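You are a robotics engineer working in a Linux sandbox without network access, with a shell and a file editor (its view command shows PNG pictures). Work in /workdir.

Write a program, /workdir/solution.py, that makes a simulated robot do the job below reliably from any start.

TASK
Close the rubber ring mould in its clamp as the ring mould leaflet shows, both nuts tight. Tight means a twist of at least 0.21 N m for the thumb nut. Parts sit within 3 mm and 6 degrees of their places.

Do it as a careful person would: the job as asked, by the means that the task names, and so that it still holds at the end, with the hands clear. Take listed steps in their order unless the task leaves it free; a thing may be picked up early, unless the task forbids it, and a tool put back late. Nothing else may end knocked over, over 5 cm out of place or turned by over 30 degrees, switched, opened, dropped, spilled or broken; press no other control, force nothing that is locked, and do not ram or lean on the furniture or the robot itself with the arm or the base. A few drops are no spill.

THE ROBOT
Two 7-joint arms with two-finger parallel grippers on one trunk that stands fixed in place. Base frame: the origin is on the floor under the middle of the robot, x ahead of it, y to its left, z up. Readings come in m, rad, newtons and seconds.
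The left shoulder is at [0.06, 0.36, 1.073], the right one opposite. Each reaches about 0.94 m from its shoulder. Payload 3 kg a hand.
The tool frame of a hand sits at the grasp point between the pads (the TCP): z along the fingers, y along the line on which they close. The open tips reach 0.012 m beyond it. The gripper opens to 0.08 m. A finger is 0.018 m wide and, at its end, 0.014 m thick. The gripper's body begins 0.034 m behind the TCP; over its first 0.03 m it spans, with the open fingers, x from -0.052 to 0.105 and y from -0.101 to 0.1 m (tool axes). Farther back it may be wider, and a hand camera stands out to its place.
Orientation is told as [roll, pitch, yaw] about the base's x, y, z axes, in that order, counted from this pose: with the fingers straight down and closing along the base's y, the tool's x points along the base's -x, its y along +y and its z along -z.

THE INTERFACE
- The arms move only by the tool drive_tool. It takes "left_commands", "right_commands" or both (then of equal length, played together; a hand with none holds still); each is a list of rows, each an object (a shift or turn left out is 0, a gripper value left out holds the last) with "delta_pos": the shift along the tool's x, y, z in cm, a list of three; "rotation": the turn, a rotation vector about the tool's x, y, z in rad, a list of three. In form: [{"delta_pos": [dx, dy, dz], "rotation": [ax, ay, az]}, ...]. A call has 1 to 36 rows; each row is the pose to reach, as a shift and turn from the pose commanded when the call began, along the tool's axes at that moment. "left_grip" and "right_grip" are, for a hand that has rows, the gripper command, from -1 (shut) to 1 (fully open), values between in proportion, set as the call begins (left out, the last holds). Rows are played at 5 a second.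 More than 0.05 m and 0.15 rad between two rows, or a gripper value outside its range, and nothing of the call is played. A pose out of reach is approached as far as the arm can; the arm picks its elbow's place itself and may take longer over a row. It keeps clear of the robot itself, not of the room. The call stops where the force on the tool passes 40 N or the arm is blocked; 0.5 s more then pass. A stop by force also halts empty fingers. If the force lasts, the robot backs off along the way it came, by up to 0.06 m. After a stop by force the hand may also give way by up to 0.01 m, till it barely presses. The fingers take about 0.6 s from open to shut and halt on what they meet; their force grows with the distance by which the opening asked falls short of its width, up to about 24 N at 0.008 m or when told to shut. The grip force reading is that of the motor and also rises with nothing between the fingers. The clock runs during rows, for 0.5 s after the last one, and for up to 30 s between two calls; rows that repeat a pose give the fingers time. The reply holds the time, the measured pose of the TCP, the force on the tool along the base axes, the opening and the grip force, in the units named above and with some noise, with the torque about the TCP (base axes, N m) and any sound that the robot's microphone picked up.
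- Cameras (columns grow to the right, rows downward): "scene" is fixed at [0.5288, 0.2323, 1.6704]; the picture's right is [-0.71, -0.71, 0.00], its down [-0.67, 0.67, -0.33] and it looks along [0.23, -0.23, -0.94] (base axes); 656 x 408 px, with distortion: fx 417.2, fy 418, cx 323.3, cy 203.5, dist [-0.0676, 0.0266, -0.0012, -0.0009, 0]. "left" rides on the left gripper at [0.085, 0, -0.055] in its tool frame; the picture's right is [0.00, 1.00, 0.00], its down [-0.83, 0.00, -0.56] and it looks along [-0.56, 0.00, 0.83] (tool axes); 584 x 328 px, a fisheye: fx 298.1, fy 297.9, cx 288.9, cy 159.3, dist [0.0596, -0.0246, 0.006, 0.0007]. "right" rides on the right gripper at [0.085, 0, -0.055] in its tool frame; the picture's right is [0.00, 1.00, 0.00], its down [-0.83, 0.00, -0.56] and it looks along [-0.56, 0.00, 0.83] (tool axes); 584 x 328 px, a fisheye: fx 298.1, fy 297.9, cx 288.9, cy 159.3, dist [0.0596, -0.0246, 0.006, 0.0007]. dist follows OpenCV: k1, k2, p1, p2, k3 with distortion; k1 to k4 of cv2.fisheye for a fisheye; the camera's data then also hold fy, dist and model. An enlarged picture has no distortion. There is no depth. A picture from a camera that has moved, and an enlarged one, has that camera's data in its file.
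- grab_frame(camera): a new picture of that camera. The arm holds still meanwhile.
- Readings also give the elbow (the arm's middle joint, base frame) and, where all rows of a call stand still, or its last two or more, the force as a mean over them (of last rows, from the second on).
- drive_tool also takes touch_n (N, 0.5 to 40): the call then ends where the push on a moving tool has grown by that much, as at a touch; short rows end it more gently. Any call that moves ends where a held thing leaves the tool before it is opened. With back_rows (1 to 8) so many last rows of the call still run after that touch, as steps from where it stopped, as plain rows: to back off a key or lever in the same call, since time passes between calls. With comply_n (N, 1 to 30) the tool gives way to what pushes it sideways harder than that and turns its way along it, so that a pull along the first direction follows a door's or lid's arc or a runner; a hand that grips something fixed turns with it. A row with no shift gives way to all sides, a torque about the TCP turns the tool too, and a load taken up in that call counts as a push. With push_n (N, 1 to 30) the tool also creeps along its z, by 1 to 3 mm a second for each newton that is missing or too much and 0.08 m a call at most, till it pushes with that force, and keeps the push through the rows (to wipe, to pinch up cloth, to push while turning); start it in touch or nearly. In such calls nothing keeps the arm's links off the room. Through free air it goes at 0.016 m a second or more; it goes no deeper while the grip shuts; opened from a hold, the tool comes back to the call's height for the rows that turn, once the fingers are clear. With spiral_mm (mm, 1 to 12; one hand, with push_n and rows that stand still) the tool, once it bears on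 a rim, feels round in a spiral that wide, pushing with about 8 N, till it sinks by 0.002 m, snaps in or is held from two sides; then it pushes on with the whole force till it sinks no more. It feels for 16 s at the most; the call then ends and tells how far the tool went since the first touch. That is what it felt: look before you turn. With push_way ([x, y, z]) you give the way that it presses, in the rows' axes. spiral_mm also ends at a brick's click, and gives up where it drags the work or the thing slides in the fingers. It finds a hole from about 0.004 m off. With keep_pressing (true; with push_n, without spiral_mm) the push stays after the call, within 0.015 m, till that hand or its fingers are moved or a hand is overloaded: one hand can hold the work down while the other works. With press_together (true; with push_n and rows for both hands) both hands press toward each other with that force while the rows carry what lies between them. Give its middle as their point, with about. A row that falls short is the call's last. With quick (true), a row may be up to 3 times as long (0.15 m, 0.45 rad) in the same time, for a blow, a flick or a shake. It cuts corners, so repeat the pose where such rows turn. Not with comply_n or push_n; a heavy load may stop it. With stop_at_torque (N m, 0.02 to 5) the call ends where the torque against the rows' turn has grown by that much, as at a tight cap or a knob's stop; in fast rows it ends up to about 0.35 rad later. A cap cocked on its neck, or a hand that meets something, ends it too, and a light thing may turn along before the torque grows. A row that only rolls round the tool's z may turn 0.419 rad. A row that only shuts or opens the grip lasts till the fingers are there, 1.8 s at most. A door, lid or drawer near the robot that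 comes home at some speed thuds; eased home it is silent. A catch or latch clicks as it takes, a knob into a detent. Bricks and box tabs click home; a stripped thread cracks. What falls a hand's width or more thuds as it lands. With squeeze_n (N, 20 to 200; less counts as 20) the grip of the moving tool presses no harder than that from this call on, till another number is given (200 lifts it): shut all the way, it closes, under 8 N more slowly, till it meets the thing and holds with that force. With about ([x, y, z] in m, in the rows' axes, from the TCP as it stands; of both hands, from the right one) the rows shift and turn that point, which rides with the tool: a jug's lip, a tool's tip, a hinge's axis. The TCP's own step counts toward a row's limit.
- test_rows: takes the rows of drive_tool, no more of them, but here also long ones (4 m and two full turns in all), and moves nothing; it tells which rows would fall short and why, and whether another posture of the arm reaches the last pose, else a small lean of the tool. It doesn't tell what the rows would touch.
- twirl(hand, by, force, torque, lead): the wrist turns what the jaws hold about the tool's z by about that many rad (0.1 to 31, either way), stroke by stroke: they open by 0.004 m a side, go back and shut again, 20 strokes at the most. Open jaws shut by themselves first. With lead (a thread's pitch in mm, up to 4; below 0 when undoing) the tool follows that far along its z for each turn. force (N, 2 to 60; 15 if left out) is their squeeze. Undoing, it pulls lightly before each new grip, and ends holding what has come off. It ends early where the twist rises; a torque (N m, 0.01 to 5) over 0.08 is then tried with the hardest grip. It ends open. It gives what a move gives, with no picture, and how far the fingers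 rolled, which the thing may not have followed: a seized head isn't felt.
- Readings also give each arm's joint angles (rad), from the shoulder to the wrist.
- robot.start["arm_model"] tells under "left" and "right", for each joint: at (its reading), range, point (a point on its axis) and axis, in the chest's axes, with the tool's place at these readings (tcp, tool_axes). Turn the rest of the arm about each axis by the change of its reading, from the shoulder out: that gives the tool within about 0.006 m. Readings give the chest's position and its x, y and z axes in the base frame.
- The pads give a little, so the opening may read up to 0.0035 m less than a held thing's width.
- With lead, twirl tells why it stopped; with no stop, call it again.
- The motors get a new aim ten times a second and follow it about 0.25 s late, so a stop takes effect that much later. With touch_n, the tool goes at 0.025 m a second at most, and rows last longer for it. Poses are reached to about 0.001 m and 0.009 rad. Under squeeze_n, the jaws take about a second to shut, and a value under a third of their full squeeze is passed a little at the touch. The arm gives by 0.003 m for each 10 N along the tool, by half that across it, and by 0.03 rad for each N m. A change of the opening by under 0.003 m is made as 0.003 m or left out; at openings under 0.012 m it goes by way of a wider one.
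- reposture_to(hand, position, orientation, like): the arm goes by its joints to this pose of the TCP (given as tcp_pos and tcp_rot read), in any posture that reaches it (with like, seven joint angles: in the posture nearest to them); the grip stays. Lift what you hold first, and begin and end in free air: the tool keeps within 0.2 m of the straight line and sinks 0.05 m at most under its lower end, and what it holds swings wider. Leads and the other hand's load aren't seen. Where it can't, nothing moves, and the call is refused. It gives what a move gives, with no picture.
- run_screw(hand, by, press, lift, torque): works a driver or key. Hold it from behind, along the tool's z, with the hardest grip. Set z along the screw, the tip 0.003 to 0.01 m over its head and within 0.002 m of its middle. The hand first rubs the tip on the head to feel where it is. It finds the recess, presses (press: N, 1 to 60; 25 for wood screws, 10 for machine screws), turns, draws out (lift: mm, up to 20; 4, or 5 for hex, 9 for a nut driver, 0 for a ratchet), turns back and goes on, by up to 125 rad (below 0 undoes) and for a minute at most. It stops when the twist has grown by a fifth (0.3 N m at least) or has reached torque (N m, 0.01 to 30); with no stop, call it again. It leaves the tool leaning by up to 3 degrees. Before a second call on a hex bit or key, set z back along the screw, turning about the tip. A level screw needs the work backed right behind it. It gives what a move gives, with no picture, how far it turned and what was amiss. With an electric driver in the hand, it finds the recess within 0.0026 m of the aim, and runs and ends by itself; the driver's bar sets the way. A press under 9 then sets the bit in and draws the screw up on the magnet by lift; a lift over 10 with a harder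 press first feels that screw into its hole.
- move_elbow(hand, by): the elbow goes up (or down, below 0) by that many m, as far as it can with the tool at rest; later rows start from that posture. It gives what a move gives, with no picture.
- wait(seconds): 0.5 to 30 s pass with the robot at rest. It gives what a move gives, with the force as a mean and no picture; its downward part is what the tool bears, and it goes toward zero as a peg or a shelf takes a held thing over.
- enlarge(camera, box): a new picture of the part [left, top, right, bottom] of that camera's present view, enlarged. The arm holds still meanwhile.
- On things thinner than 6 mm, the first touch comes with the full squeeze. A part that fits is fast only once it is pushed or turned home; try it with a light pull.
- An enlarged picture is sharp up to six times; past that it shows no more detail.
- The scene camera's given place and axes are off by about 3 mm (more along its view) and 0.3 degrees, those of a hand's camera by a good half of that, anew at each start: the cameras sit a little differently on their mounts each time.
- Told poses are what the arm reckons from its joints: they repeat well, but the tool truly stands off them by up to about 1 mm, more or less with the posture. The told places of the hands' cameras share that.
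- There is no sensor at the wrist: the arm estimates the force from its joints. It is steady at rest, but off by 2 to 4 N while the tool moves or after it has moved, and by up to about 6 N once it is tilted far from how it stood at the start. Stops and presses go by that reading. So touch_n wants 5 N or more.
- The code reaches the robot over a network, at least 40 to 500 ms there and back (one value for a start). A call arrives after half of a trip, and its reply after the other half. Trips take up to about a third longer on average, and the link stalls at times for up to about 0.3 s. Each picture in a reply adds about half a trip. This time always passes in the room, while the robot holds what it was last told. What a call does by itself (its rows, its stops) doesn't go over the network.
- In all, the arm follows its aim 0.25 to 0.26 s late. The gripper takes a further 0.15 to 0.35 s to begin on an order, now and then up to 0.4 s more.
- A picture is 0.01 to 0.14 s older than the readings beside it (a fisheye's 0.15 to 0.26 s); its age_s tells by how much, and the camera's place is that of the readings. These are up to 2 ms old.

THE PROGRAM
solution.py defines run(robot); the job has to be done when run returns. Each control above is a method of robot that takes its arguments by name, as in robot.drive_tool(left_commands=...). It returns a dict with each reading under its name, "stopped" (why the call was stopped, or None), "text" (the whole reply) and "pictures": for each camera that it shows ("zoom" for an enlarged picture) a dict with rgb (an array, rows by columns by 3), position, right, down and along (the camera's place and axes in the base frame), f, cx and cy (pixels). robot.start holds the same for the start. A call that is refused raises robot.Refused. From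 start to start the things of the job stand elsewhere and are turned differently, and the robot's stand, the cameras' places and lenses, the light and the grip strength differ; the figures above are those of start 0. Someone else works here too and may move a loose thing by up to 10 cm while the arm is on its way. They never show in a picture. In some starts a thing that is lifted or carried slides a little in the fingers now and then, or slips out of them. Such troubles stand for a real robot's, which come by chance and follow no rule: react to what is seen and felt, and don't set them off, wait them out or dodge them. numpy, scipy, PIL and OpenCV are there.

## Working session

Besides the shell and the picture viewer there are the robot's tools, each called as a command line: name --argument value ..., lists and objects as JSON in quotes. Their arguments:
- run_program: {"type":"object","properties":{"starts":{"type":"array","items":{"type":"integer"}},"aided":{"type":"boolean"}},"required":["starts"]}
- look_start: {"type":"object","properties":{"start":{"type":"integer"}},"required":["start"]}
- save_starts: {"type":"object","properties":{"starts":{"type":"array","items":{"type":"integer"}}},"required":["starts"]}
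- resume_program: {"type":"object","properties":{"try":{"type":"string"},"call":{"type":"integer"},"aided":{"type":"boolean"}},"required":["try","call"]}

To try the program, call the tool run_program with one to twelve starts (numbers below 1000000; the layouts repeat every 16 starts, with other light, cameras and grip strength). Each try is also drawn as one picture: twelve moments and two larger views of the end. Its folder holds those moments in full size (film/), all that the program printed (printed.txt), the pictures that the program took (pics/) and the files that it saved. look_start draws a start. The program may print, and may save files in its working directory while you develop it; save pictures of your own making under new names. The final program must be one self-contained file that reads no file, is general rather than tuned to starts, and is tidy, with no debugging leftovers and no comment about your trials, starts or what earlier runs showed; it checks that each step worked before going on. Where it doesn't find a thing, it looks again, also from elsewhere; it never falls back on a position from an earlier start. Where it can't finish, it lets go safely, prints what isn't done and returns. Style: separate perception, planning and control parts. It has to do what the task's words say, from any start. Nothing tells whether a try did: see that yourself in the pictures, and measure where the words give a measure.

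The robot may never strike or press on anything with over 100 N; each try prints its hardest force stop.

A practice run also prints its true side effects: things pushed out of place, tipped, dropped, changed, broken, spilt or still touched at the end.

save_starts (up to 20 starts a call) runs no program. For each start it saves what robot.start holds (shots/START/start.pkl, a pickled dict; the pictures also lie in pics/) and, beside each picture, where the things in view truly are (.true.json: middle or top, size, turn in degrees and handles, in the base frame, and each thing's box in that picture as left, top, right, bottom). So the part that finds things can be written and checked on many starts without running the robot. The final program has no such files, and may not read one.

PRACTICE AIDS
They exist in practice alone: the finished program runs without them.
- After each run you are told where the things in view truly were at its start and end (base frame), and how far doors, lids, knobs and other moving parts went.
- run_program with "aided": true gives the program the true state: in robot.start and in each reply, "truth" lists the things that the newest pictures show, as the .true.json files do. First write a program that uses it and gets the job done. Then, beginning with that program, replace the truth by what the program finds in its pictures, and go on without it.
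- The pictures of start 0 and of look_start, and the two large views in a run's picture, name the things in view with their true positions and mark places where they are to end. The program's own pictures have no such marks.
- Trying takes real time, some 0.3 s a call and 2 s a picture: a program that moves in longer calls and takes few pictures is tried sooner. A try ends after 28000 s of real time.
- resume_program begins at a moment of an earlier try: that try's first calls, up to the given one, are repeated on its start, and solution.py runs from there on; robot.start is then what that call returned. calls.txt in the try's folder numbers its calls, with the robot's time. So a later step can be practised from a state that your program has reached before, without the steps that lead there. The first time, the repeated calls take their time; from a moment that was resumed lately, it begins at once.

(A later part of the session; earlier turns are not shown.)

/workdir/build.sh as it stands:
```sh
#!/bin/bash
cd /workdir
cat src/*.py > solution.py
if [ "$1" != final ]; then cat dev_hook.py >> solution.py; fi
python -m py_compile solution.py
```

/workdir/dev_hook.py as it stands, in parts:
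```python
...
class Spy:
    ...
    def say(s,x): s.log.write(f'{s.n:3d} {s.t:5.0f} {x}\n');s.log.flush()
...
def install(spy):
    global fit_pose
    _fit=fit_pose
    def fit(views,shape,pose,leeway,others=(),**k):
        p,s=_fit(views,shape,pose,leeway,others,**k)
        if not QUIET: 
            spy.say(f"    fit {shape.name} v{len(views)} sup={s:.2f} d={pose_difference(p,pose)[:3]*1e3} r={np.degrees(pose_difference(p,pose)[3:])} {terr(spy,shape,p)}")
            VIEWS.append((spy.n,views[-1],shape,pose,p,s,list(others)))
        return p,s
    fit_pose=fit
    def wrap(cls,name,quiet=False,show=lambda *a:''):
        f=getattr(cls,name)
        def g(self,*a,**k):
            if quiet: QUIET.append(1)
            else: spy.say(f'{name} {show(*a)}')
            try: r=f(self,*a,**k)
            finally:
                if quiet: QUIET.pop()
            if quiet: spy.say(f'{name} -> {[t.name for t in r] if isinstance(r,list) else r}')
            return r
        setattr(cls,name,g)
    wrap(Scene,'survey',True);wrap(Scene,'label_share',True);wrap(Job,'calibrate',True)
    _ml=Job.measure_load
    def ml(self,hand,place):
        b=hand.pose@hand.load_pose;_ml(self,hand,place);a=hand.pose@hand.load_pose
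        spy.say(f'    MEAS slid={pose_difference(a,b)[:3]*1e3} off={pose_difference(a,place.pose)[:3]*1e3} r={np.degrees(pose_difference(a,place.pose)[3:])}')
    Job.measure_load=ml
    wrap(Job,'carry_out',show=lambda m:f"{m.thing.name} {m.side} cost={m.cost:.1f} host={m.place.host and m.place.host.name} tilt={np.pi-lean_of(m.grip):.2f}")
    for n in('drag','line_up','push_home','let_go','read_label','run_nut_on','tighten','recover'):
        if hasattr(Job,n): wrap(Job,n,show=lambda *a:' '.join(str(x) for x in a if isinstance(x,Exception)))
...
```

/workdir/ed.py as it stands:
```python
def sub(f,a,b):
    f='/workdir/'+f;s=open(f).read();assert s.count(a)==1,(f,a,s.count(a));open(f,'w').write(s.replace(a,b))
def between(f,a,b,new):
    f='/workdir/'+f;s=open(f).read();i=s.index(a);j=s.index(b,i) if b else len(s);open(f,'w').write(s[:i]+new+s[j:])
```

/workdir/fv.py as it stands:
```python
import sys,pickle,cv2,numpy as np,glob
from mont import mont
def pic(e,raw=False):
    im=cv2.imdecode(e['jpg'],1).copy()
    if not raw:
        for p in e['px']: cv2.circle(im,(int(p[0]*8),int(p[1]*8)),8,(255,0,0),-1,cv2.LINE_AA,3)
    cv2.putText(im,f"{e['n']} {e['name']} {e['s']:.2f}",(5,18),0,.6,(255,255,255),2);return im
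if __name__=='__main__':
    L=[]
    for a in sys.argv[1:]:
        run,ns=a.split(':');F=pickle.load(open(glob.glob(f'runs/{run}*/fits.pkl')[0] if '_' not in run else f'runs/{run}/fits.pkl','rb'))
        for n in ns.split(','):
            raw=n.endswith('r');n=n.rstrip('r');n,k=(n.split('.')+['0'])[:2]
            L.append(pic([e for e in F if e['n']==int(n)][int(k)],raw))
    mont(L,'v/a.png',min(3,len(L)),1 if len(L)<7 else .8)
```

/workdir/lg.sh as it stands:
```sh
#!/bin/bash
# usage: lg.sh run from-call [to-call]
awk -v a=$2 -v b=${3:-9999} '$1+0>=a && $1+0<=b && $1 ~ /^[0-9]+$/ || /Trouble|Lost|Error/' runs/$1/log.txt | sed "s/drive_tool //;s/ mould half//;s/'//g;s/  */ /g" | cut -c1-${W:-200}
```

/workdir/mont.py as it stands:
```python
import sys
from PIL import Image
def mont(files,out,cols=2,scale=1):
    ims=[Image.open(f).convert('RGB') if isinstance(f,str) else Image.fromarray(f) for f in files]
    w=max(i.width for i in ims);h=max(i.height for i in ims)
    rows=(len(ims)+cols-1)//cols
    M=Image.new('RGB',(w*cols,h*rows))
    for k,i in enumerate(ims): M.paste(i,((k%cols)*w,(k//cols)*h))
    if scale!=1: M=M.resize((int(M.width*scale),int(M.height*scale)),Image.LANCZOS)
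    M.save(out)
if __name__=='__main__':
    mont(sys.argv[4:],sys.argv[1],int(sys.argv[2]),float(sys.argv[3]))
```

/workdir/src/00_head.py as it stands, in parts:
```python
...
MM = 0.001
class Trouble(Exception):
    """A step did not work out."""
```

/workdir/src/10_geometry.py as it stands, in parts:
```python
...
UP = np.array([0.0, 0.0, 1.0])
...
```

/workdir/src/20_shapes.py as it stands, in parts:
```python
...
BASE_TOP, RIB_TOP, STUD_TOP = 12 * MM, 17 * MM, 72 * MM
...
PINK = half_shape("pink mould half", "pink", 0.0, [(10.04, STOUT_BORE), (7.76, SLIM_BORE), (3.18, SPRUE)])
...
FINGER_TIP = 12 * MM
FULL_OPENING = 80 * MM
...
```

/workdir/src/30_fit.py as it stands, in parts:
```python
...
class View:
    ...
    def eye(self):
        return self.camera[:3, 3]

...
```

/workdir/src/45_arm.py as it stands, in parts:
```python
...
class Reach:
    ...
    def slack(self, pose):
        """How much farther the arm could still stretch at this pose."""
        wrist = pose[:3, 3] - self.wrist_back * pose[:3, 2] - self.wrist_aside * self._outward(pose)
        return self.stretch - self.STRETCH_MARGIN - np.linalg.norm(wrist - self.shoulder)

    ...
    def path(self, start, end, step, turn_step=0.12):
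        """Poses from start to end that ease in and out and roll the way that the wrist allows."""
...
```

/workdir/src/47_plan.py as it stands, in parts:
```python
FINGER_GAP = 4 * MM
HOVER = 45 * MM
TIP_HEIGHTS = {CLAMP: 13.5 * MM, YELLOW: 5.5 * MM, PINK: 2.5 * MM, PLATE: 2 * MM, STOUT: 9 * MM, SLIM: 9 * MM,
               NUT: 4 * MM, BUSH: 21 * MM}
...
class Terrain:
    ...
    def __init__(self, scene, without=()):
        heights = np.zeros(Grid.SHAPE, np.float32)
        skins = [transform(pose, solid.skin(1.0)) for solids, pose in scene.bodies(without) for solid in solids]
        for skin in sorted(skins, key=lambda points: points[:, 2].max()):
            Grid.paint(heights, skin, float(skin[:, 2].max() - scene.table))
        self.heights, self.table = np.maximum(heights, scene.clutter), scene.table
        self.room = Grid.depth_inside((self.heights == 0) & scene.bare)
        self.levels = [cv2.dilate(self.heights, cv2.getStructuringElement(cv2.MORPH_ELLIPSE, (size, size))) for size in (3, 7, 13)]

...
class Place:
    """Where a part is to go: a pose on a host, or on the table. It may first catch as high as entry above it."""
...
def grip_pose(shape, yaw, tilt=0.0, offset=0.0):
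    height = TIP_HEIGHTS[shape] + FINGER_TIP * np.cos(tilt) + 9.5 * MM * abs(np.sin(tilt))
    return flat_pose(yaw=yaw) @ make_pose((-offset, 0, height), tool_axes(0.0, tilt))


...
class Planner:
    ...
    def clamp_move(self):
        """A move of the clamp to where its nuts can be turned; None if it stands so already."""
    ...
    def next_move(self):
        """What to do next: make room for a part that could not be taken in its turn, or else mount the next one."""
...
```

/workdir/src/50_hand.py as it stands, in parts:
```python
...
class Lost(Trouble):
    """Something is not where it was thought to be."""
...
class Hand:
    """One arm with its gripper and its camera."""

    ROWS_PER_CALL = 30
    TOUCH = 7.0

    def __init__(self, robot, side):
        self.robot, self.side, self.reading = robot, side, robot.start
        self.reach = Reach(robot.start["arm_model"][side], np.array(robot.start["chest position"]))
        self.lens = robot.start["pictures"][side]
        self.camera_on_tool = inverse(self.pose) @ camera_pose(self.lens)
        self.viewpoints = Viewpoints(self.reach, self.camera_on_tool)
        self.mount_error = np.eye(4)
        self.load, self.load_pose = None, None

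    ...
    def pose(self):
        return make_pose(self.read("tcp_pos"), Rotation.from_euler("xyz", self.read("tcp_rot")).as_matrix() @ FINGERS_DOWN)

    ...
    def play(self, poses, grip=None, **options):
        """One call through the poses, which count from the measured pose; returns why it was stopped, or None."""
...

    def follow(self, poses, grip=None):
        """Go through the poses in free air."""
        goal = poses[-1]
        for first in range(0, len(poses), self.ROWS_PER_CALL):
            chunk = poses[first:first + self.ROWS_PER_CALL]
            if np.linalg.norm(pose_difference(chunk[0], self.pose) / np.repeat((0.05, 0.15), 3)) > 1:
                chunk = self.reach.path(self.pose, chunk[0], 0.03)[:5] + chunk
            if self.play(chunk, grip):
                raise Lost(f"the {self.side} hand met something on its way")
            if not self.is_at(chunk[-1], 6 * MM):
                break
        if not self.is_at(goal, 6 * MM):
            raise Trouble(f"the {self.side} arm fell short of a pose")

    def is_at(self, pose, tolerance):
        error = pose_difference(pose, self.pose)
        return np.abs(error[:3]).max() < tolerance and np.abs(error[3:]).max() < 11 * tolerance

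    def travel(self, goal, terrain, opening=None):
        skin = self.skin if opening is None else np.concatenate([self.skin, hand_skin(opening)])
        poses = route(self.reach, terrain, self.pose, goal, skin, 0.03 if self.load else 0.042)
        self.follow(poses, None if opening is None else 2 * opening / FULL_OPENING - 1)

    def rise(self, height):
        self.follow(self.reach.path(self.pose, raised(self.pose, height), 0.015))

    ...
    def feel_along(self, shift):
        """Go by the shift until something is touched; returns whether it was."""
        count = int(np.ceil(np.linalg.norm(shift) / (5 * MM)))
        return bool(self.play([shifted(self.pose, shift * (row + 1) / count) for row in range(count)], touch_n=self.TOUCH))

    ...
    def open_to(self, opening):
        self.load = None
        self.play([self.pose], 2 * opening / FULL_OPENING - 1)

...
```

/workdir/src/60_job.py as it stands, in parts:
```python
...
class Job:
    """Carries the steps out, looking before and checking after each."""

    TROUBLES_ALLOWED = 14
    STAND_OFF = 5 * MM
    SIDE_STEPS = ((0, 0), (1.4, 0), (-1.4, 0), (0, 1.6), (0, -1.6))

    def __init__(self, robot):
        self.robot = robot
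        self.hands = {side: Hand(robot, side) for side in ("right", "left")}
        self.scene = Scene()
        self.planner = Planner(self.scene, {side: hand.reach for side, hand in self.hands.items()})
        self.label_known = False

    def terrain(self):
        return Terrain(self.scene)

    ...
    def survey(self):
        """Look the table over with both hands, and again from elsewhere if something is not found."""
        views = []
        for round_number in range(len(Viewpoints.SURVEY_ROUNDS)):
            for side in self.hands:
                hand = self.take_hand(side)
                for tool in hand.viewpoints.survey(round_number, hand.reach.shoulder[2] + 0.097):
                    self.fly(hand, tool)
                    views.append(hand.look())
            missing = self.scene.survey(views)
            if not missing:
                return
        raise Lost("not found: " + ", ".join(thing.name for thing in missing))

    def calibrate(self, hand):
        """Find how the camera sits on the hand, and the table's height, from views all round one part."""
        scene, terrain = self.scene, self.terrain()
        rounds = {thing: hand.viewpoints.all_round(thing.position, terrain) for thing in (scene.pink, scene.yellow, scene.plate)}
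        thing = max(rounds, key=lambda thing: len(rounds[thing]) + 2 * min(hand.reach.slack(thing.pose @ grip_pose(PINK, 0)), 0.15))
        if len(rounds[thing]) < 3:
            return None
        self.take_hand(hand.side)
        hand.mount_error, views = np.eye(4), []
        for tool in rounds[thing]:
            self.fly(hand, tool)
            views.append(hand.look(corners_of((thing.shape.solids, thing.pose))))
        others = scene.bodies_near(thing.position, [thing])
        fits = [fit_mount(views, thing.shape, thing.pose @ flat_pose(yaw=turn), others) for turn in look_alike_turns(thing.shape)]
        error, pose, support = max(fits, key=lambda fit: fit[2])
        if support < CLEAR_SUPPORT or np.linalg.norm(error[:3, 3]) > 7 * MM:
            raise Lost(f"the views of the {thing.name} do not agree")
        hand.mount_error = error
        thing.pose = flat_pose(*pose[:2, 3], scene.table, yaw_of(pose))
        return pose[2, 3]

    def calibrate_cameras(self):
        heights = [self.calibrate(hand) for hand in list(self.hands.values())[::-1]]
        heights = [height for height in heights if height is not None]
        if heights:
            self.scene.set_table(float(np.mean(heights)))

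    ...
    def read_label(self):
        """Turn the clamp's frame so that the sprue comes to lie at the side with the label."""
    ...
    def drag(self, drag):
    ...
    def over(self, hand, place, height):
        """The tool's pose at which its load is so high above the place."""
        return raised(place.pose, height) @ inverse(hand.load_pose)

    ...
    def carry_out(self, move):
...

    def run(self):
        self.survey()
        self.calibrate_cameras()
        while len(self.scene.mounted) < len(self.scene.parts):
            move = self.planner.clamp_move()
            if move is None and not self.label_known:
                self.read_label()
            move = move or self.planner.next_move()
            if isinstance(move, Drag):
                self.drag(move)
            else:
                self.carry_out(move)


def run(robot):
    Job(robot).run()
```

run_program --starts '[2,7]' --aided true

```text
start 2: the program ran to its end; ended at 91 s after 35 calls; force stops 0; side effects: none; picture: runs/012_start2/film.png
truly, at the start (base frame, m): mould clamp middle [0.579, 0.035, 0.776], turned 106.0 degrees; yellow mould half middle [0.528, 0.251, 0.748], turned -147.0 degrees; pink mould half middle [0.561, -0.114, 0.748], turned 122.0 degrees; pressure plate middle [0.429, 0.04, 0.744], turned -86.0 degrees; slim brass core middle [0.694, 0.099, 0.751], turned -44.0 degrees; stout brass core middle [0.678, -0.107, 0.751], turned -40.0 degrees; brass sprue bush middle [0.689, 0.057, 0.757], turned -16.0 degrees; thumb nut middle [0.472, -0.084, 0.747], turned 164.0 degrees; thumb nut middle [0.445, 0.262, 0.747], turned -129.0 degrees; black case middle [0.53, 0.36, 0.749], turned -94.0 degrees; bush block middle [0.67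, 0.19, 0.75], turned -90.0 degrees; orange case middle [0.62, 0.355, 0.749], turned -82.0 degrees; white card box right front ear middle [0.483, 0.442, 0.741], turned to -0.0 degrees (shut 90.0, open 0.0); white card box right side middle [0.568, 0.442, 0.741], turned to 0.0 degrees (shut 90.0, open 0.0); white card box right back ear middle [0.651, 0.442, 0.741], turned to 0.0 degrees (shut 90.0, open 0.0); ring mould leaflet middle [0.881, 0.103, 0.873], turned -84.0 degrees
truly, at the end (base frame, m): mould clamp middle [0.579, 0.035, 0.776], turned 106.0 degrees; yellow mould half middle [0.528, 0.251, 0.748], turned -147.0 degrees; pink mould half middle [0.561, -0.114, 0.748], turned 122.0 degrees; pressure plate middle [0.429, 0.04, 0.744], turned -86.0 degrees; slim brass core middle [0.694, 0.099, 0.751], turned -44.0 degrees; stout brass core middle [0.678, -0.107, 0.751], turned -40.0 degrees; brass sprue bush middle [0.689, 0.057, 0.757], turned -16.0 degrees; thumb nut middle [0.472, -0.084, 0.747], turned 164.0 degrees; thumb nut middle [0.445, 0.262, 0.747], turned -129.0 degrees; bush block middle [0.67, 0.19, 0.75], turned -90.0 degrees; ring mould leaflet middle [0.881, 0.103, 0.873], turned -84.0 degrees; orange case middle [0.62, 0.355, 0.749], turned -82.0 degrees; black case middle [0.53, 0.36, 0.749], turned -94.0 degrees; white card box right back ear middle [0.651, 0.442, 0.741], turned to 0.0 degrees (shut 90.0, open 0.0); white card box right side middle [0.568, 0.442, 0.741], turned to 0.0 degrees (shut 90.0, open 0.0); white card box right lid wing middle [0.732, 0.452, 0.741], turned to 0.0 degrees (shut 90.0, open 0.0)
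truly, parts that move: white card box right front ear turns from 90 (shut) to 0 (open) degrees: -0 at the start, -0 to -0 on the way, -0 at the end; white card box right side turns from 90 (shut) to 0 (open) degrees: 0 at the start, 0 to 0 on the way, 0 at the end; white card box right back ear turns from 90 (shut) to 0 (open) degrees: 0 at the start, 0 to 0 on the way, 0 at the end; white card box inner wall turns from 90 (shut) to 0 (open) degrees: 0 at the start, 0 to 0 on the way, 0 at the end; white card box wall top turns from 90 (shut) to 0 (open) degrees: -0 at the start, -0 to -0 on the way, -0 at the end; white card box front wall turns from 90 (shut) to 0 (open) degrees: -0 at the start, -0 to -0 on the way, -0 at the end; white card box left front ear turns from 90 (shut) to 0 (open) degrees: -0 at the start, -0 to -0 on the way, -0 at the end; white card box right lid wing turns from 90 (shut) to 0 (open) degrees: 0 at the start, 0 to 0 on the way, 0 at the end
EXC Trouble('the yellow mould half cannot be brought to its place')

start 7: the program ran to its end; ended at 79 s after 34 calls; force stops 0; side effects: none; picture: runs/012_start7/film.png
truly, at the start (base frame, m): mould clamp middle [0.688, 0.02, 0.776], turned -165.0 degrees; yellow mould half middle [0.543, -0.004, 0.748], turned 15.0 degrees; pink mould half middle [0.62, -0.116, 0.748], turned -41.0 degrees; pressure plate middle [0.475, 0.147, 0.744], turned -81.0 degrees; slim brass core middle [0.458, 0.262, 0.751], turned -91.0 degrees; stout brass core middle [0.543, -0.119, 0.751], turned 146.0 degrees; brass sprue bush middle [0.71, 0.204, 0.757], turned 140.0 degrees; thumb nut middle [0.471, -0.136, 0.747], turned -5.0 degrees; thumb nut middle [0.745, -0.182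, 0.747], turned 157.0 degrees; black case middle [0.53, 0.31, 0.749], turned -94.0 degrees; orange case middle [0.62, 0.305, 0.749], turned -82.0 degrees; white card box right front ear middle [0.483, 0.392, 0.741], turned to -0.0 degrees (shut 90.0, open 0.0); white card box right side middle [0.568, 0.392, 0.741], turned to 0.0 degrees (shut 90.0, open 0.0); bush block middle [0.67, 0.14, 0.75], turned -90.0 degrees; white card box right back ear middle [0.651, 0.392, 0.741], turned to 0.0 degrees (shut 90.0, open 0.0); white card box front wall middle [0.485, 0.5, 0.741], turned to -0.0 degrees (shut 90.0, open 0.0)
truly, at the end (base frame, m): mould clamp middle [0.688, 0.02, 0.776], turned -165.0 degrees; yellow mould half middle [0.543, -0.004, 0.748], turned 15.0 degrees; pink mould half middle [0.62, -0.116, 0.748], turned -41.0 degrees; pressure plate middle [0.475, 0.147, 0.744], turned -81.0 degrees; slim brass core middle [0.458, 0.262, 0.751], turned -91.0 degrees; stout brass core middle [0.543, -0.119, 0.751], turned 146.0 degrees; brass sprue bush middle [0.71, 0.204, 0.757], turned 140.0 degrees; thumb nut middle [0.471, -0.136, 0.747], turned -5.0 degrees; thumb nut middle [0.745, -0.182, 0.747], turned 157.0 degrees; ring mould leaflet middle [0.919, 0.016, 0.873], turned -87.0 degrees; bush block middle [0.67, 0.14, 0.75], turned -90.0 degrees; white card box inner wall middle [0.436, 0.5, 0.741], turned to 0.0 degrees (shut 90.0, open 0.0); white card box wall top middle [0.46, 0.5, 0.741], turned to -0.0 degrees (shut 90.0, open 0.0); white card box front wall middle [0.485, 0.5, 0.741], turned to -0.0 degrees (shut 90.0, open 0.0); white card box left front ear middle [0.483, 0.608, 0.741], turned to -0.0 degrees (shut 90.0, open 0.0); white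 card box right front ear middle [0.483, 0.392, 0.741], turned to -0.0 degrees (shut 90.0, open 0.0)
truly, parts that move: white card box right front ear turns from 90 (shut) to 0 (open) degrees: -0 at the start, -0 to -0 on the way, -0 at the end; white card box right side turns from 90 (shut) to 0 (open) degrees: 0 at the start, 0 to 0 on the way, 0 at the end; white card box right back ear turns from 90 (shut) to 0 (open) degrees: 0 at the start, 0 to 0 on the way, 0 at the end; white card box front wall turns from 90 (shut) to 0 (open) degrees: -0 at the start, -0 to -0 on the way, -0 at the end; white card box inner wall turns from 90 (shut) to 0 (open) degrees: 0 at the start, 0 to 0 on the way, 0 at the end; white card box wall top turns from 90 (shut) to 0 (open) degrees: -0 at the start, -0 to -0 on the way, -0 at the end; white card box left front ear turns from 90 (shut) to 0 (open) degrees: -0 at the start, -0 to -0 on the way, -0 at the end; white card box left side turns from 90 (shut) to 0 (open) degrees: 0 at the start, 0 to 0 on the way, 0 at the end
EXC Trouble('the yellow mould half cannot be brought to its place')
```

```bash
cd /workdir && python - <<'E'
from ed import *
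sub('src/47_plan.py','YELLOW: 5.5 * MM','YELLOW: 6 * MM')
sub('src/47_plan.py','''        self.levels = [cv2.dilate(self.heights, cv2''','''        sunk = np.where(self.heights > 0, self.heights, np.float32(-3 * MM))
        self.levels = [cv2.dilate(sunk, cv2''')
E
./build.sh
```

```text
(no output)
```

run_program --starts '[2,7]' --aided true

```text
start 2: the program ran to its end; ended at 98 s after 38 calls; force stops 0; side effects: none; picture: runs/013_start2/film.png
truly, at the start (base frame, m): mould clamp middle [0.579, 0.035, 0.776], turned 106.0 degrees; yellow mould half middle [0.528, 0.251, 0.748], turned -147.0 degrees; pink mould half middle [0.561, -0.114, 0.748], turned 122.0 degrees; pressure plate middle [0.429, 0.04, 0.744], turned -86.0 degrees; slim brass core middle [0.694, 0.099, 0.751], turned -44.0 degrees; stout brass core middle [0.678, -0.107, 0.751], turned -40.0 degrees; brass sprue bush middle [0.689, 0.057, 0.757], turned -16.0 degrees; thumb nut middle [0.472, -0.084, 0.747], turned 164.0 degrees; thumb nut middle [0.445, 0.262, 0.747], turned -129.0 degrees; black case middle [0.53, 0.36, 0.749], turned -94.0 degrees; bush block middle [0.67, 0.19, 0.75], turned -90.0 degrees; orange case middle [0.62, 0.355, 0.749], turned -82.0 degrees; white card box right front ear middle [0.483, 0.442, 0.741], turned to -0.0 degrees (shut 90.0, open 0.0); white card box right side middle [0.568, 0.442, 0.741], turned to 0.0 degrees (shut 90.0, open 0.0); white card box right back ear middle [0.651, 0.442, 0.741], turned to 0.0 degrees (shut 90.0, open 0.0); ring mould leaflet middle [0.881, 0.103, 0.873], turned -84.0 degrees
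truly, at the end (base frame, m): mould clamp middle [0.579, 0.035, 0.776], turned 106.0 degrees; yellow mould half middle [0.516, 0.222, 0.748], turned -146.0 degrees; pink mould half middle [0.561, -0.114, 0.748], turned 122.0 degrees; pressure plate middle [0.429, 0.04, 0.744], turned -86.0 degrees; slim brass core middle [0.694, 0.099, 0.751], turned -44.0 degrees; stout brass core middle [0.678, -0.107, 0.751], turned -40.0 degrees; brass sprue bush middle [0.689, 0.057, 0.757], turned -16.0 degrees; thumb nut middle [0.472, -0.084, 0.747], turned 164.0 degrees; thumb nut middle [0.445, 0.262, 0.747], turned -129.0 degrees; black case middle [0.53, 0.36, 0.749], turned -94.0 degrees; orange case middle [0.62, 0.355, 0.749], turned -82.0 degrees; bush block middle [0.67, 0.19, 0.75], turned -90.0 degrees; white card box right front ear middle [0.483, 0.442, 0.741], turned to -0.0 degrees (shut 90.0, open 0.0); white card box right side middle [0.568, 0.442, 0.741], turned to 0.0 degrees (shut 90.0, open 0.0); white card box right back ear middle [0.651, 0.442, 0.741], turned to 0.0 degrees (shut 90.0, open 0.0); white card box right lid wing middle [0.732, 0.452, 0.741], turned to 0.0 degrees (shut 90.0, open 0.0)
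truly, parts that move: white card box right front ear turns from 90 (shut) to 0 (open) degrees: -0 at the start, -0 to -0 on the way, -0 at the end; white card box right side turns from 90 (shut) to 0 (open) degrees: 0 at the start, 0 to 0 on the way, 0 at the end; white card box right back ear turns from 90 (shut) to 0 (open) degrees: 0 at the start, 0 to 0 on the way, 0 at the end; white card box inner wall turns from 90 (shut) to 0 (open) degrees: 0 at the start, 0 to 0 on the way, 0 at the end; white card box wall top turns from 90 (shut) to 0 (open) degrees: -0 at the start, -0 to -0 on the way, -0 at the end; white card box front wall turns from 90 (shut) to 0 (open) degrees: -0 at the start, -0 to -0 on the way, -0 at the end; white card box left front ear turns from 90 (shut) to 0 (open) degrees: -0 at the start, -0 to -0 on the way, -0 at the end; white card box right lid wing turns from 90 (shut) to 0 (open) degrees: 0 at the start, 0 to 0 on the way, 0 at the end
EXC Lost('the yellow mould half is not where it was')

start 7: the program ran to its end; ended at 136 s after 67 calls; force stops 0; side effects: mould lower is still touched; picture: runs/013_start7/film.png
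truly, at the start (base frame, m): mould clamp middle [0.688, 0.02, 0.776], turned -165.0 degrees; yellow mould half middle [0.543, -0.004, 0.748], turned 15.0 degrees; pink mould half middle [0.62, -0.116, 0.748], turned -41.0 degrees; pressure plate middle [0.475, 0.147, 0.744], turned -81.0 degrees; slim brass core middle [0.458, 0.262, 0.751], turned -91.0 degrees; stout brass core middle [0.543, -0.119, 0.751], turned 146.0 degrees; brass sprue bush middle [0.71, 0.204, 0.757], turned 140.0 degrees; thumb nut middle [0.471, -0.136, 0.747], turned -5.0 degrees; thumb nut middle [0.745, -0.182, 0.747], turned 157.0 degrees; black case middle [0.53, 0.31, 0.749], turned -94.0 degrees; orange case middle [0.62, 0.305, 0.749], turned -82.0 degrees; white card box right front ear middle [0.483, 0.392, 0.741], turned to -0.0 degrees (shut 90.0, open 0.0); white card box right side middle [0.568, 0.392, 0.741], turned to 0.0 degrees (shut 90.0, open 0.0); bush block middle [0.67, 0.14, 0.75], turned -90.0 degrees; white card box right back ear middle [0.651, 0.392, 0.741], turned to 0.0 degrees (shut 90.0, open 0.0); white card box front wall middle [0.485, 0.5, 0.741], turned to -0.0 degrees (shut 90.0, open 0.0)
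truly, at the end (base frame, m): mould clamp middle [0.672, 0.032, 0.776], turned -165.0 degrees; yellow mould half middle [0.67, 0.033, 0.766], turned -165.0 degrees; pink mould half middle [0.62, -0.116, 0.748], turned -41.0 degrees; pressure plate middle [0.475, 0.147, 0.744], turned -81.0 degrees; slim brass core middle [0.458, 0.262, 0.751], turned -91.0 degrees; stout brass core middle [0.543, -0.119, 0.751], turned 146.0 degrees; brass sprue bush middle [0.71, 0.204, 0.757], turned 140.0 degrees; thumb nut middle [0.471, -0.136, 0.747], turned -5.0 degrees; thumb nut middle [0.745, -0.182, 0.747], turned 157.0 degrees; bush block middle [0.67, 0.14, 0.75], turned -90.0 degrees; ring mould leaflet middle [0.919, 0.016, 0.873], turned -87.0 degrees; orange case middle [0.62, 0.305, 0.749], turned -82.0 degrees; black case middle [0.53, 0.31, 0.749], turned -94.0 degrees; white card box right back ear middle [0.651, 0.392, 0.741], turned to 0.0 degrees (shut 90.0, open 0.0); white card box right lid wing middle [0.732, 0.402, 0.741], turned to 0.0 degrees (shut 90.0, open 0.0); white card box right side middle [0.568, 0.392, 0.741], turned to 0.0 degrees (shut 90.0, open 0.0)
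truly, parts that move: white card box right front ear turns from 90 (shut) to 0 (open) degrees: -0 at the start, -0 to -0 on the way, -0 at the end; white card box right side turns from 90 (shut) to 0 (open) degrees: 0 at the start, 0 to 0 on the way, 0 at the end; white card box right back ear turns from 90 (shut) to 0 (open) degrees: 0 at the start, 0 to 0 on the way, 0 at the end; white card box front wall turns from 90 (shut) to 0 (open) degrees: -0 at the start, -0 to -0 on the way, -0 at the end; white card box inner wall turns from 90 (shut) to 0 (open) degrees: 0 at the start, 0 to 0 on the way, 0 at the end; white card box wall top turns from 90 (shut) to 0 (open) degrees: -0 at the start, -0 to -0 on the way, -0 at the end; white card box left front ear turns from 90 (shut) to 0 (open) degrees: -0 at the start, -0 to -0 on the way, -0 at the end; white card box left side turns from 90 (shut) to 0 (open) degrees: 0 at the start, 0 to 0 on the way, 0 at the end
EXC Trouble('the left arm fell short of a pose')
```

```bash
cd /workdir && for s in 2 7; do ./lg.sh 013_start$s 30 | grep "MEAS\|carry_out\|push_n\|Trouble\|Lost\|Error\|run_nut"; done
```

```text
 35 89 carry_out yellow left cost=2.5 host=clamp tilt=0.00
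 raise Lost(f"the {thing.name} is not where it was")
<run_path>.Lost: the yellow is not where it was
 32 72 carry_out clamp right cost=3.7 host=None tilt=0.00
 42 94 MEAS slid=[-0.3 -0. -0.1] off=[-0.4 0.3 14.4] r=[-0.1 0.8 0.3]
 48 104 carry_out yellow left cost=2.7 host=clamp tilt=0.00
 62 131 MEAS slid=[ 0. 0.5 -0.3] off=[ 1.5 -0.8 21. ] r=[-0.3 -0.6 -0.1]
 65 135 l n=5 {push_n: 12.0} p=[676.8 34.4 774.1] F=[ 0.1 0.2 10.5] Mz=0.07 w=47.5 j3=0.28 j7=-2.24 ez=1.21 | 
 66 135 MEAS slid=[ 0. -0.2 0.2] off=[0.4 0.4 5. ] r=[-0.5 1.1 -0. ]
 raise Trouble(f"the {self.side} arm fell short of a pose")
<run_path>.Trouble: the left arm fell short of a pose
```

```bash
cd /workdir && ./lg.sh 013_start7 32; python fv.py 013_start7:62.0,62.1,66.0,66.1,66r
```

```text
 32 72 calibrate -> 0.7400425728578813
 32 72 carry_out clamp right cost=3.7 host=None tilt=0.00
 33 85 r n=29 {right_grip: 0.75} p=[678.5 16.4 846.1] F=[ 0.6 -0.1 -1.1] Mz=-0.02 w=70.1 j3=0.35 j7=0.45 ez=1.22 | 
 34 85 fit clamp v1 sup=0.84 d=[ 0.9 2.3 -0.4] r=[-0.2 0.1 -0.2] err=[-0.3 0.9 -0.2] -180.0
 35 87 r n=7 {} p=[679.5 18.3 775.5] F=[ 1.7 -0.1 -0.8] Mz=0.11 w=70.1 j3=0.30 j7=0.47 ez=1.18 | 
 36 88 r n=1 {} p=[678.3 18.4 776.6] F=[ 1.2 -0.6 -0.8] Mz=0.04 w=70.1 j3=0.30 j7=0.47 ez=1.18 | 
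 37 89 r n=1 {} p=[679.5 19.1 776.2] F=[ 1. 0.1 -1.3] Mz=0.05 w=70.1 j3=0.31 j7=0.46 ez=1.18 | 
 38 90 r n=3 {touch_n: 7.0} p=[679.1 19.2 765.4] F=[ 0.9 0.4 -1.1] Mz=0.08 w=70.1 j3=0.30 j7=0.46 ez=1.18 | 
 39 92 r n=1 {right_grip: -1.0} p=[679.2 18.9 765.3] F=[ 1.2 0. -0.9] Mz=0.17 w=61.8 j3=0.30 j7=0.46 ez=1.18 | 
 40 93 r n=2 {} p=[679.5 18.4 780.2] F=[ -0.2 0.6 -13.1] Mz=-0.05 w=61.8 j3=0.31 j7=0.46 ez=1.19 | 
 40 93 line_up 
 41 94 r n=1 {} p=[663.1 31.4 780.1] F=[ 0.2 -0.3 -13.4] Mz=-0.02 w=61.8 j3=0.31 j7=0.49 ez=1.19 | 
 42 94 fit clamp v1 sup=0.98 d=[-0.3 -0. -0.1] r=[-0.4 1.1 0. ] err=[-0. 0.9 0.5] -179.5
 42 94 MEAS slid=[-0.3 -0. -0.1] off=[-0.4 0.3 14.4] r=[-0.1 0.8 0.3]
 42 94 push_home 
 43 95 r n=1 {} p=[663.3 30.6 769. ] F=[ 0.6 0.8 -14.5] Mz=-0.01 w=61.8 j3=0.30 j7=0.50 ez=1.19 | 
 44 97 r n=2 {touch_n: 7.0} p=[662.9 30.6 766. ] F=[ -0.3 0.1 -13.2] Mz=0.05 w=61.8 j3=0.29 j7=0.51 ez=1.19 | stopped in row 2 (right hand): TOUCH
 44 97 let_go 
 45 98 r n=1 {right_grip: 0.75} p=[663.2 30.7 766.4] F=[ 0. 0. -1.1] Mz=0.01 w=69.8 j3=0.29 j7=0.50 ez=1.19 | 
 46 100 r n=6 {} p=[662.9 31.3 810.8] F=[ 0.8 -1.1 -0.7] Mz=-0.04 w=69.8 j3=0.31 j7=0.50 ez=1.21 | 
 46 100 read_label 
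 47 104 r n=17 {right_grip: 1.0} p=[691.3 -38.6 859.7] F=[ 0.8 -0.6 0. ] Mz=0.00 w=79.8 j3=0.65 j7=-1.13 ez=1.23 | 
 48 104 fit clamp v1 sup=0.94 d=[-0.7 -0.3 -0.4] r=[-0.1 -0. -0.6] err=[-0.9 1.2 -0.3] 179.6
 48 104 label_share -> 0.0
 48 104 carry_out yellow left cost=2.7 host=clamp tilt=0.00
 49 109 r n=18 {right_grip: 1.0} p=[ 376.6 -498.7 1071.9] F=[0.4 0.6 0.8] Mz=-0.01 w=79.8 j3=0.39 j7=-0.64 ez=1.36 | 
 50 113 l n=17 {left_grip: 0.45} p=[536.9 -5.6 801.1] F=[0.2 1.3 1.3] Mz=0.09 w=58.0 j3=-0.18 j7=0.81 ez=1.29 | 
 51 113 fit yellow v1 sup=0.90 d=[ 0.3 -0.3 0.5] r=[ 0. 0.1 -0.1] err=[0.2 0. 0.6] 0.6
 51 113 fit yellow v1 sup=0.63 d=[ 0.3 -0.3 0.3] r=[-0. -0.1 -0.1] err=[0.2 0. 0.4] -179.4
 52 114 l n=2 {} p=[537.6 -5.5 774.1] F=[0.7 0.6 1.9] Mz=0.13 w=58.0 j3=-0.16 j7=0.79 ez=1.28 | 
 53 115 l n=1 {} p=[537.7 -5.2 774.3] F=[0.7 1.1 0.7] Mz=0.06 w=58.0 j3=-0.15 j7=0.78 ez=1.28 | 
 54 116 l n=1 {} p=[537.8 -5.6 773.4] F=[1. 0.6 0.9] Mz=0.04 w=58.0 j3=-0.17 j7=0.79 ez=1.27 | 
 55 117 l n=3 {touch_n: 7.0} p=[537.8 -5.3 757.9] F=[0.2 0.2 0.9] Mz=0.05 w=58.0 j3=-0.16 j7=0.79 ez=1.26 | 
 56 119 l n=1 {left_grip: -1.0} p=[537.9 -5.4 758.1] F=[0.4 0.1 0.9] Mz=0.06 w=47.5 j3=-0.16 j7=0.79 ez=1.26 | 
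 57 120 l n=2 {} p=[537.3 -5.6 773.4] F=[ 0.4 0.4 -1.6] Mz=0.00 w=47.5 j3=-0.16 j7=0.80 ez=1.28 | 
 57 120 line_up 
 58 127 l n=30 {} p=[636.6 124.9 874. ] F=[1.8 0.2 1. ] Mz=-0.09 w=47.5 j3=0.28 j7=-2.02 ez=1.31 | 
 59 128 l n=4 {} p=[648. 140.7 878.7] F=[ 0. -0.6 0. ] Mz=0.02 w=47.5 j3=0.34 j7=-2.37 ez=1.31 | 
 60 128 fit clamp v1 sup=0.88 d=[ 1.2 -0.6 0.2] r=[0.1 0. 0.4] err=[ 0.3 0.5 -0.1] -0.0
 61 131 l n=7 {} p=[677.7 33.4 790. ] F=[-0.7 1.1 1.2] Mz=0.08 w=47.5 j3=0.28 j7=-2.23 ez=1.22 | 
 62 131 fit yellow v1 sup=0.89 d=[ 0. 0.5 -0.3] r=[ 0.2 -0.4 0.2] err=[0.4 0.4 0.4] -0.1
 62 131 fit clamp v1 sup=0.60 d=[-1.4 0.7 -0.5] r=[ 0.3 0.2 -0.1] err=[-1. 1.1 -0.6] -0.1
 62 131 MEAS slid=[ 0. 0.5 -0.3] off=[ 1.5 -0.8 21. ] r=[-0.3 -0.6 -0.1]
 62 131 push_home 
 63 132 l n=1 {} p=[676.6 34.4 777.4] F=[ 1.3 -0.1 1.9] Mz=0.04 w=47.5 j3=0.28 j7=-2.23 ez=1.21 | 
 64 133 l n=3 {touch_n: 7.0} p=[676.6 34.3 774.6] F=[ 1. -0.1 1.6] Mz=0.09 w=47.5 j3=0.28 j7=-2.23 ez=1.21 | stopped in row 2 (left hand): TOUCH
 65 135 l n=5 {push_n: 12.0} p=[676.8 34.4 774.1] F=[ 0.1 0.2 10.5] Mz=0.07 w=47.5 j3=0.28 j7=-2.24 ez=1.21 | 
 66 135 fit yellow v1 sup=0.82 d=[ 0. -0.2 0.2] r=[ 0. 0.4 -0. ] err=[0.3 0.2 0.8] -0.2
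 66 135 fit clamp v1 sup=0.66 d=[-0.1 -0.4 0.3] r=[-0.1 -0.1 -0.2] err=[-1.1 0.7 -0.3] -0.2
 66 135 MEAS slid=[ 0. -0.2 0.2] off=[0.4 0.4 5. ] r=[-0.5 1.1 -0. ]
 67 136 l n=1 {} p=[675.4 34.2 775.8] F=[ 0.9 -0.2 0. ] Mz=0.00 w=47.5 j3=0.28 j7=-2.23 ez=1.21 | 
 67 136 Traceback (most recent call last):
 raise Trouble(f"the {self.side} arm fell short of a pose")
<run_path>.Trouble: the left arm fell short of a pose
```

View /workdir/v/a.png

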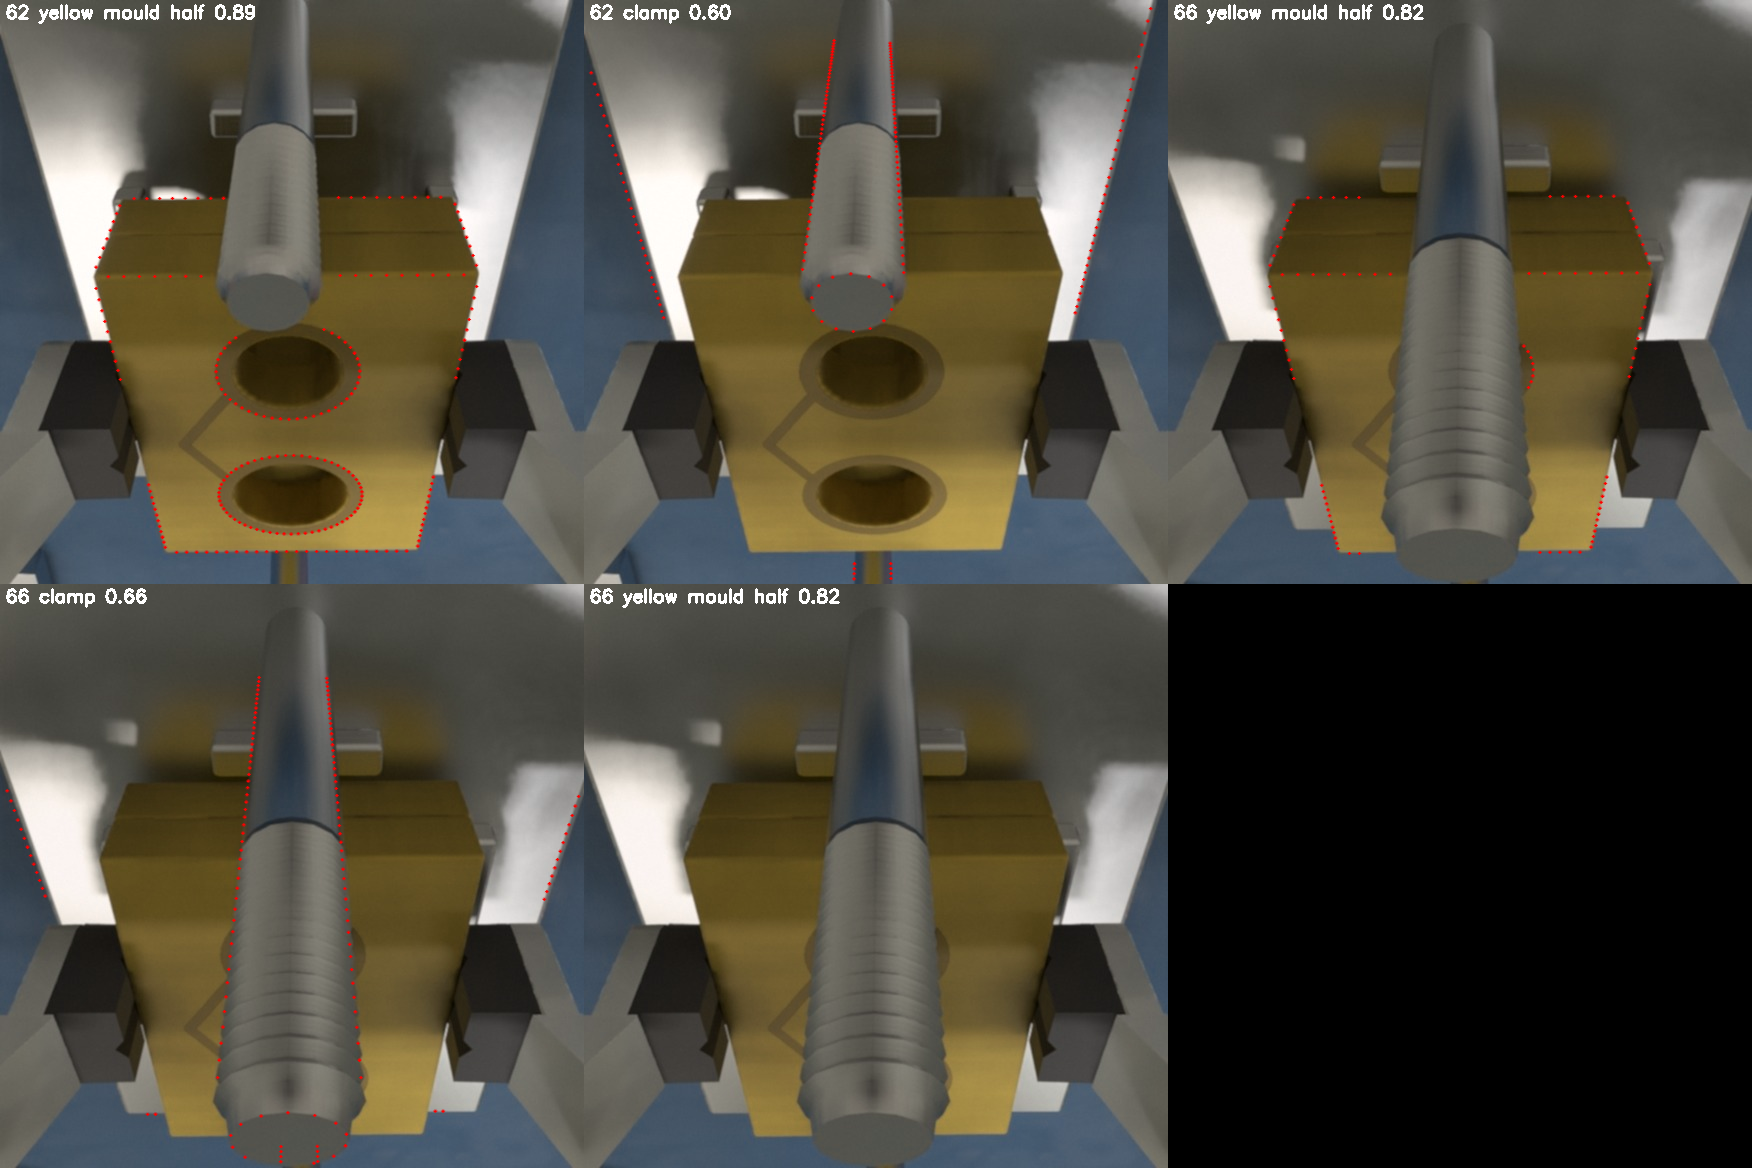

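```bash
cd /workdir && python - <<'E'
from ed import *
between('src/50_hand.py','    def follow','    def is_at','''    def follow(self, poses, grip=None):
        """Go through the poses in free air and come to rest on the last."""
        for first in range(0, len(poses), self.ROWS_PER_CALL):
            stretch = poses[first:first + self.ROWS_PER_CALL]
            for _ in range(3):
                if self.play(stretch + [stretch[-1]] * self.REST_ROWS, grip):
                    raise Lost(f"the {self.side} hand met something on its way")
                if self.is_at(stretch[-1], 3 * MM):
                    break
                stretch = self.reach.path(self.pose, stretch[-1], 0.03)[:self.ROWS_PER_CALL]
            if not self.is_at(stretch[-1], 5 * MM):
                raise Trouble(f"the {self.side} arm fell short of a pose")

''')
sub('src/50_hand.py','    ROWS_PER_CALL = 30\n','    ROWS_PER_CALL, REST_ROWS = 34, 2\n')
sub('src/50_hand.py','''        count = int(np.ceil(np.linalg.norm(shift) / (5 * MM)))''','''        count = min(int(np.ceil(np.linalg.norm(shift) / (5 * MM))), self.ROWS_PER_CALL)''')
sub('src/50_hand.py','self.mount_error = np.eye(4)\n','self.mount_error, self.calibrated = np.eye(4), False\n')
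sub('src/60_job.py','''            missing = self.scene.survey(views)
            if not missing:
                return
        raise Lost("not found: " + ", ".join(thing.name for thing in missing))
''','''            missing = self.scene.survey(views)
            if not missing:
                return
        if self.scene.clamp in missing:
            raise Lost("the clamp was not found")
''')
sub('src/60_job.py','''for thing in (scene.pink, scene.yellow, scene.plate)}
        thing = max(rounds, key=lambda thing: len(rounds[thing]) + 2 * min(hand.reach.slack(thing.pose @ grip_pose(PINK, 0)), 0.15))
        if len(rounds[thing]) < 3:
            return None
''','''for thing in (scene.pink, scene.yellow, scene.plate)
                  if thing in scene.loose and thing.pose is not None}
        thing = max(rounds, key=lambda thing: len(rounds[thing]) + 2 * min(hand.reach.slack(thing.pose @ grip_pose(PINK, 0)), 0.15), default=None)
        if thing is None or len(rounds[thing]) < 3:
            return None
''')
sub('src/60_job.py','        hand.mount_error = error\n','        hand.mount_error, hand.calibrated = error, True\n')
sub('src/60_job.py','for hand in list(self.hands.values())[::-1]]','for hand in reversed(self.hands.values()) if not hand.calibrated]')
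between('src/60_job.py','    def run(self):','def run(robot)','''    def put_back(self, hand):
        """Take the load back to where it was picked up, high enough to pass over anything."""
        thing = self.scene.held
        above = self.over(hand, Place(thing.pose), self.SAFE_HEIGHT)
        hand.rise(max(above[2, 3] - hand.pose[2, 3], 1 * MM))
        hand.travel(above, self.terrain())
        hand.feel_along(-UP * (self.SAFE_HEIGHT + 4 * MM))

    def get_clear(self):
        """Put down what is held, and lift the open hands above all things."""
        for hand in self.hands.values():
            if hand.load:
                self.put_back(hand)
            below = 0.0 if self.scene.table is None else self.scene.table + self.SAFE_HEIGHT + FINGER_TIP - hand.pose[2, 3]
            if below > 0:
                hand.open_to(min(hand.opening + 2 * FINGER_GAP, FULL_OPENING))
                hand.rise(below + 5 * MM)
        self.scene.held = None

    def assemble(self):
        while len(self.scene.mounted) < len(self.scene.parts):
            move = self.planner.clamp_move()
            if move is None and not self.label_known:
                self.read_label()
            move = move or self.planner.next_move()
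            if isinstance(move, Drag):
                self.drag(move)
            else:
                self.carry_out(move)

    def run(self):
        for _ in range(self.TROUBLES_ALLOWED):
            try:
                self.get_clear()
                self.survey()
                self.calibrate_cameras()
                self.assemble()
                break
            except (Trouble, self.robot.Refused) as trouble:
                print(f"Looking again: {trouble}.")


''')
sub('src/60_job.py','    STAND_OFF = 5 * MM\n','    STAND_OFF, SAFE_HEIGHT = 5 * MM, STUD_TOP + 15 * MM\n')
sub('dev_hook.py','def run(robot):\n    spy=Spy(robot);install(spy)','''def run(robot):
    global print
    spy=Spy(robot);install(spy)
    _print=print
    def print(*a):
        spy.say('PRINT '+' '.join(map(str,a)));_print(spy.n,*a)''')
sub('dev_hook.py',"'tighten','recover')","'tighten','put_back')")
E
./build.sh
```

```text
(no output)
```

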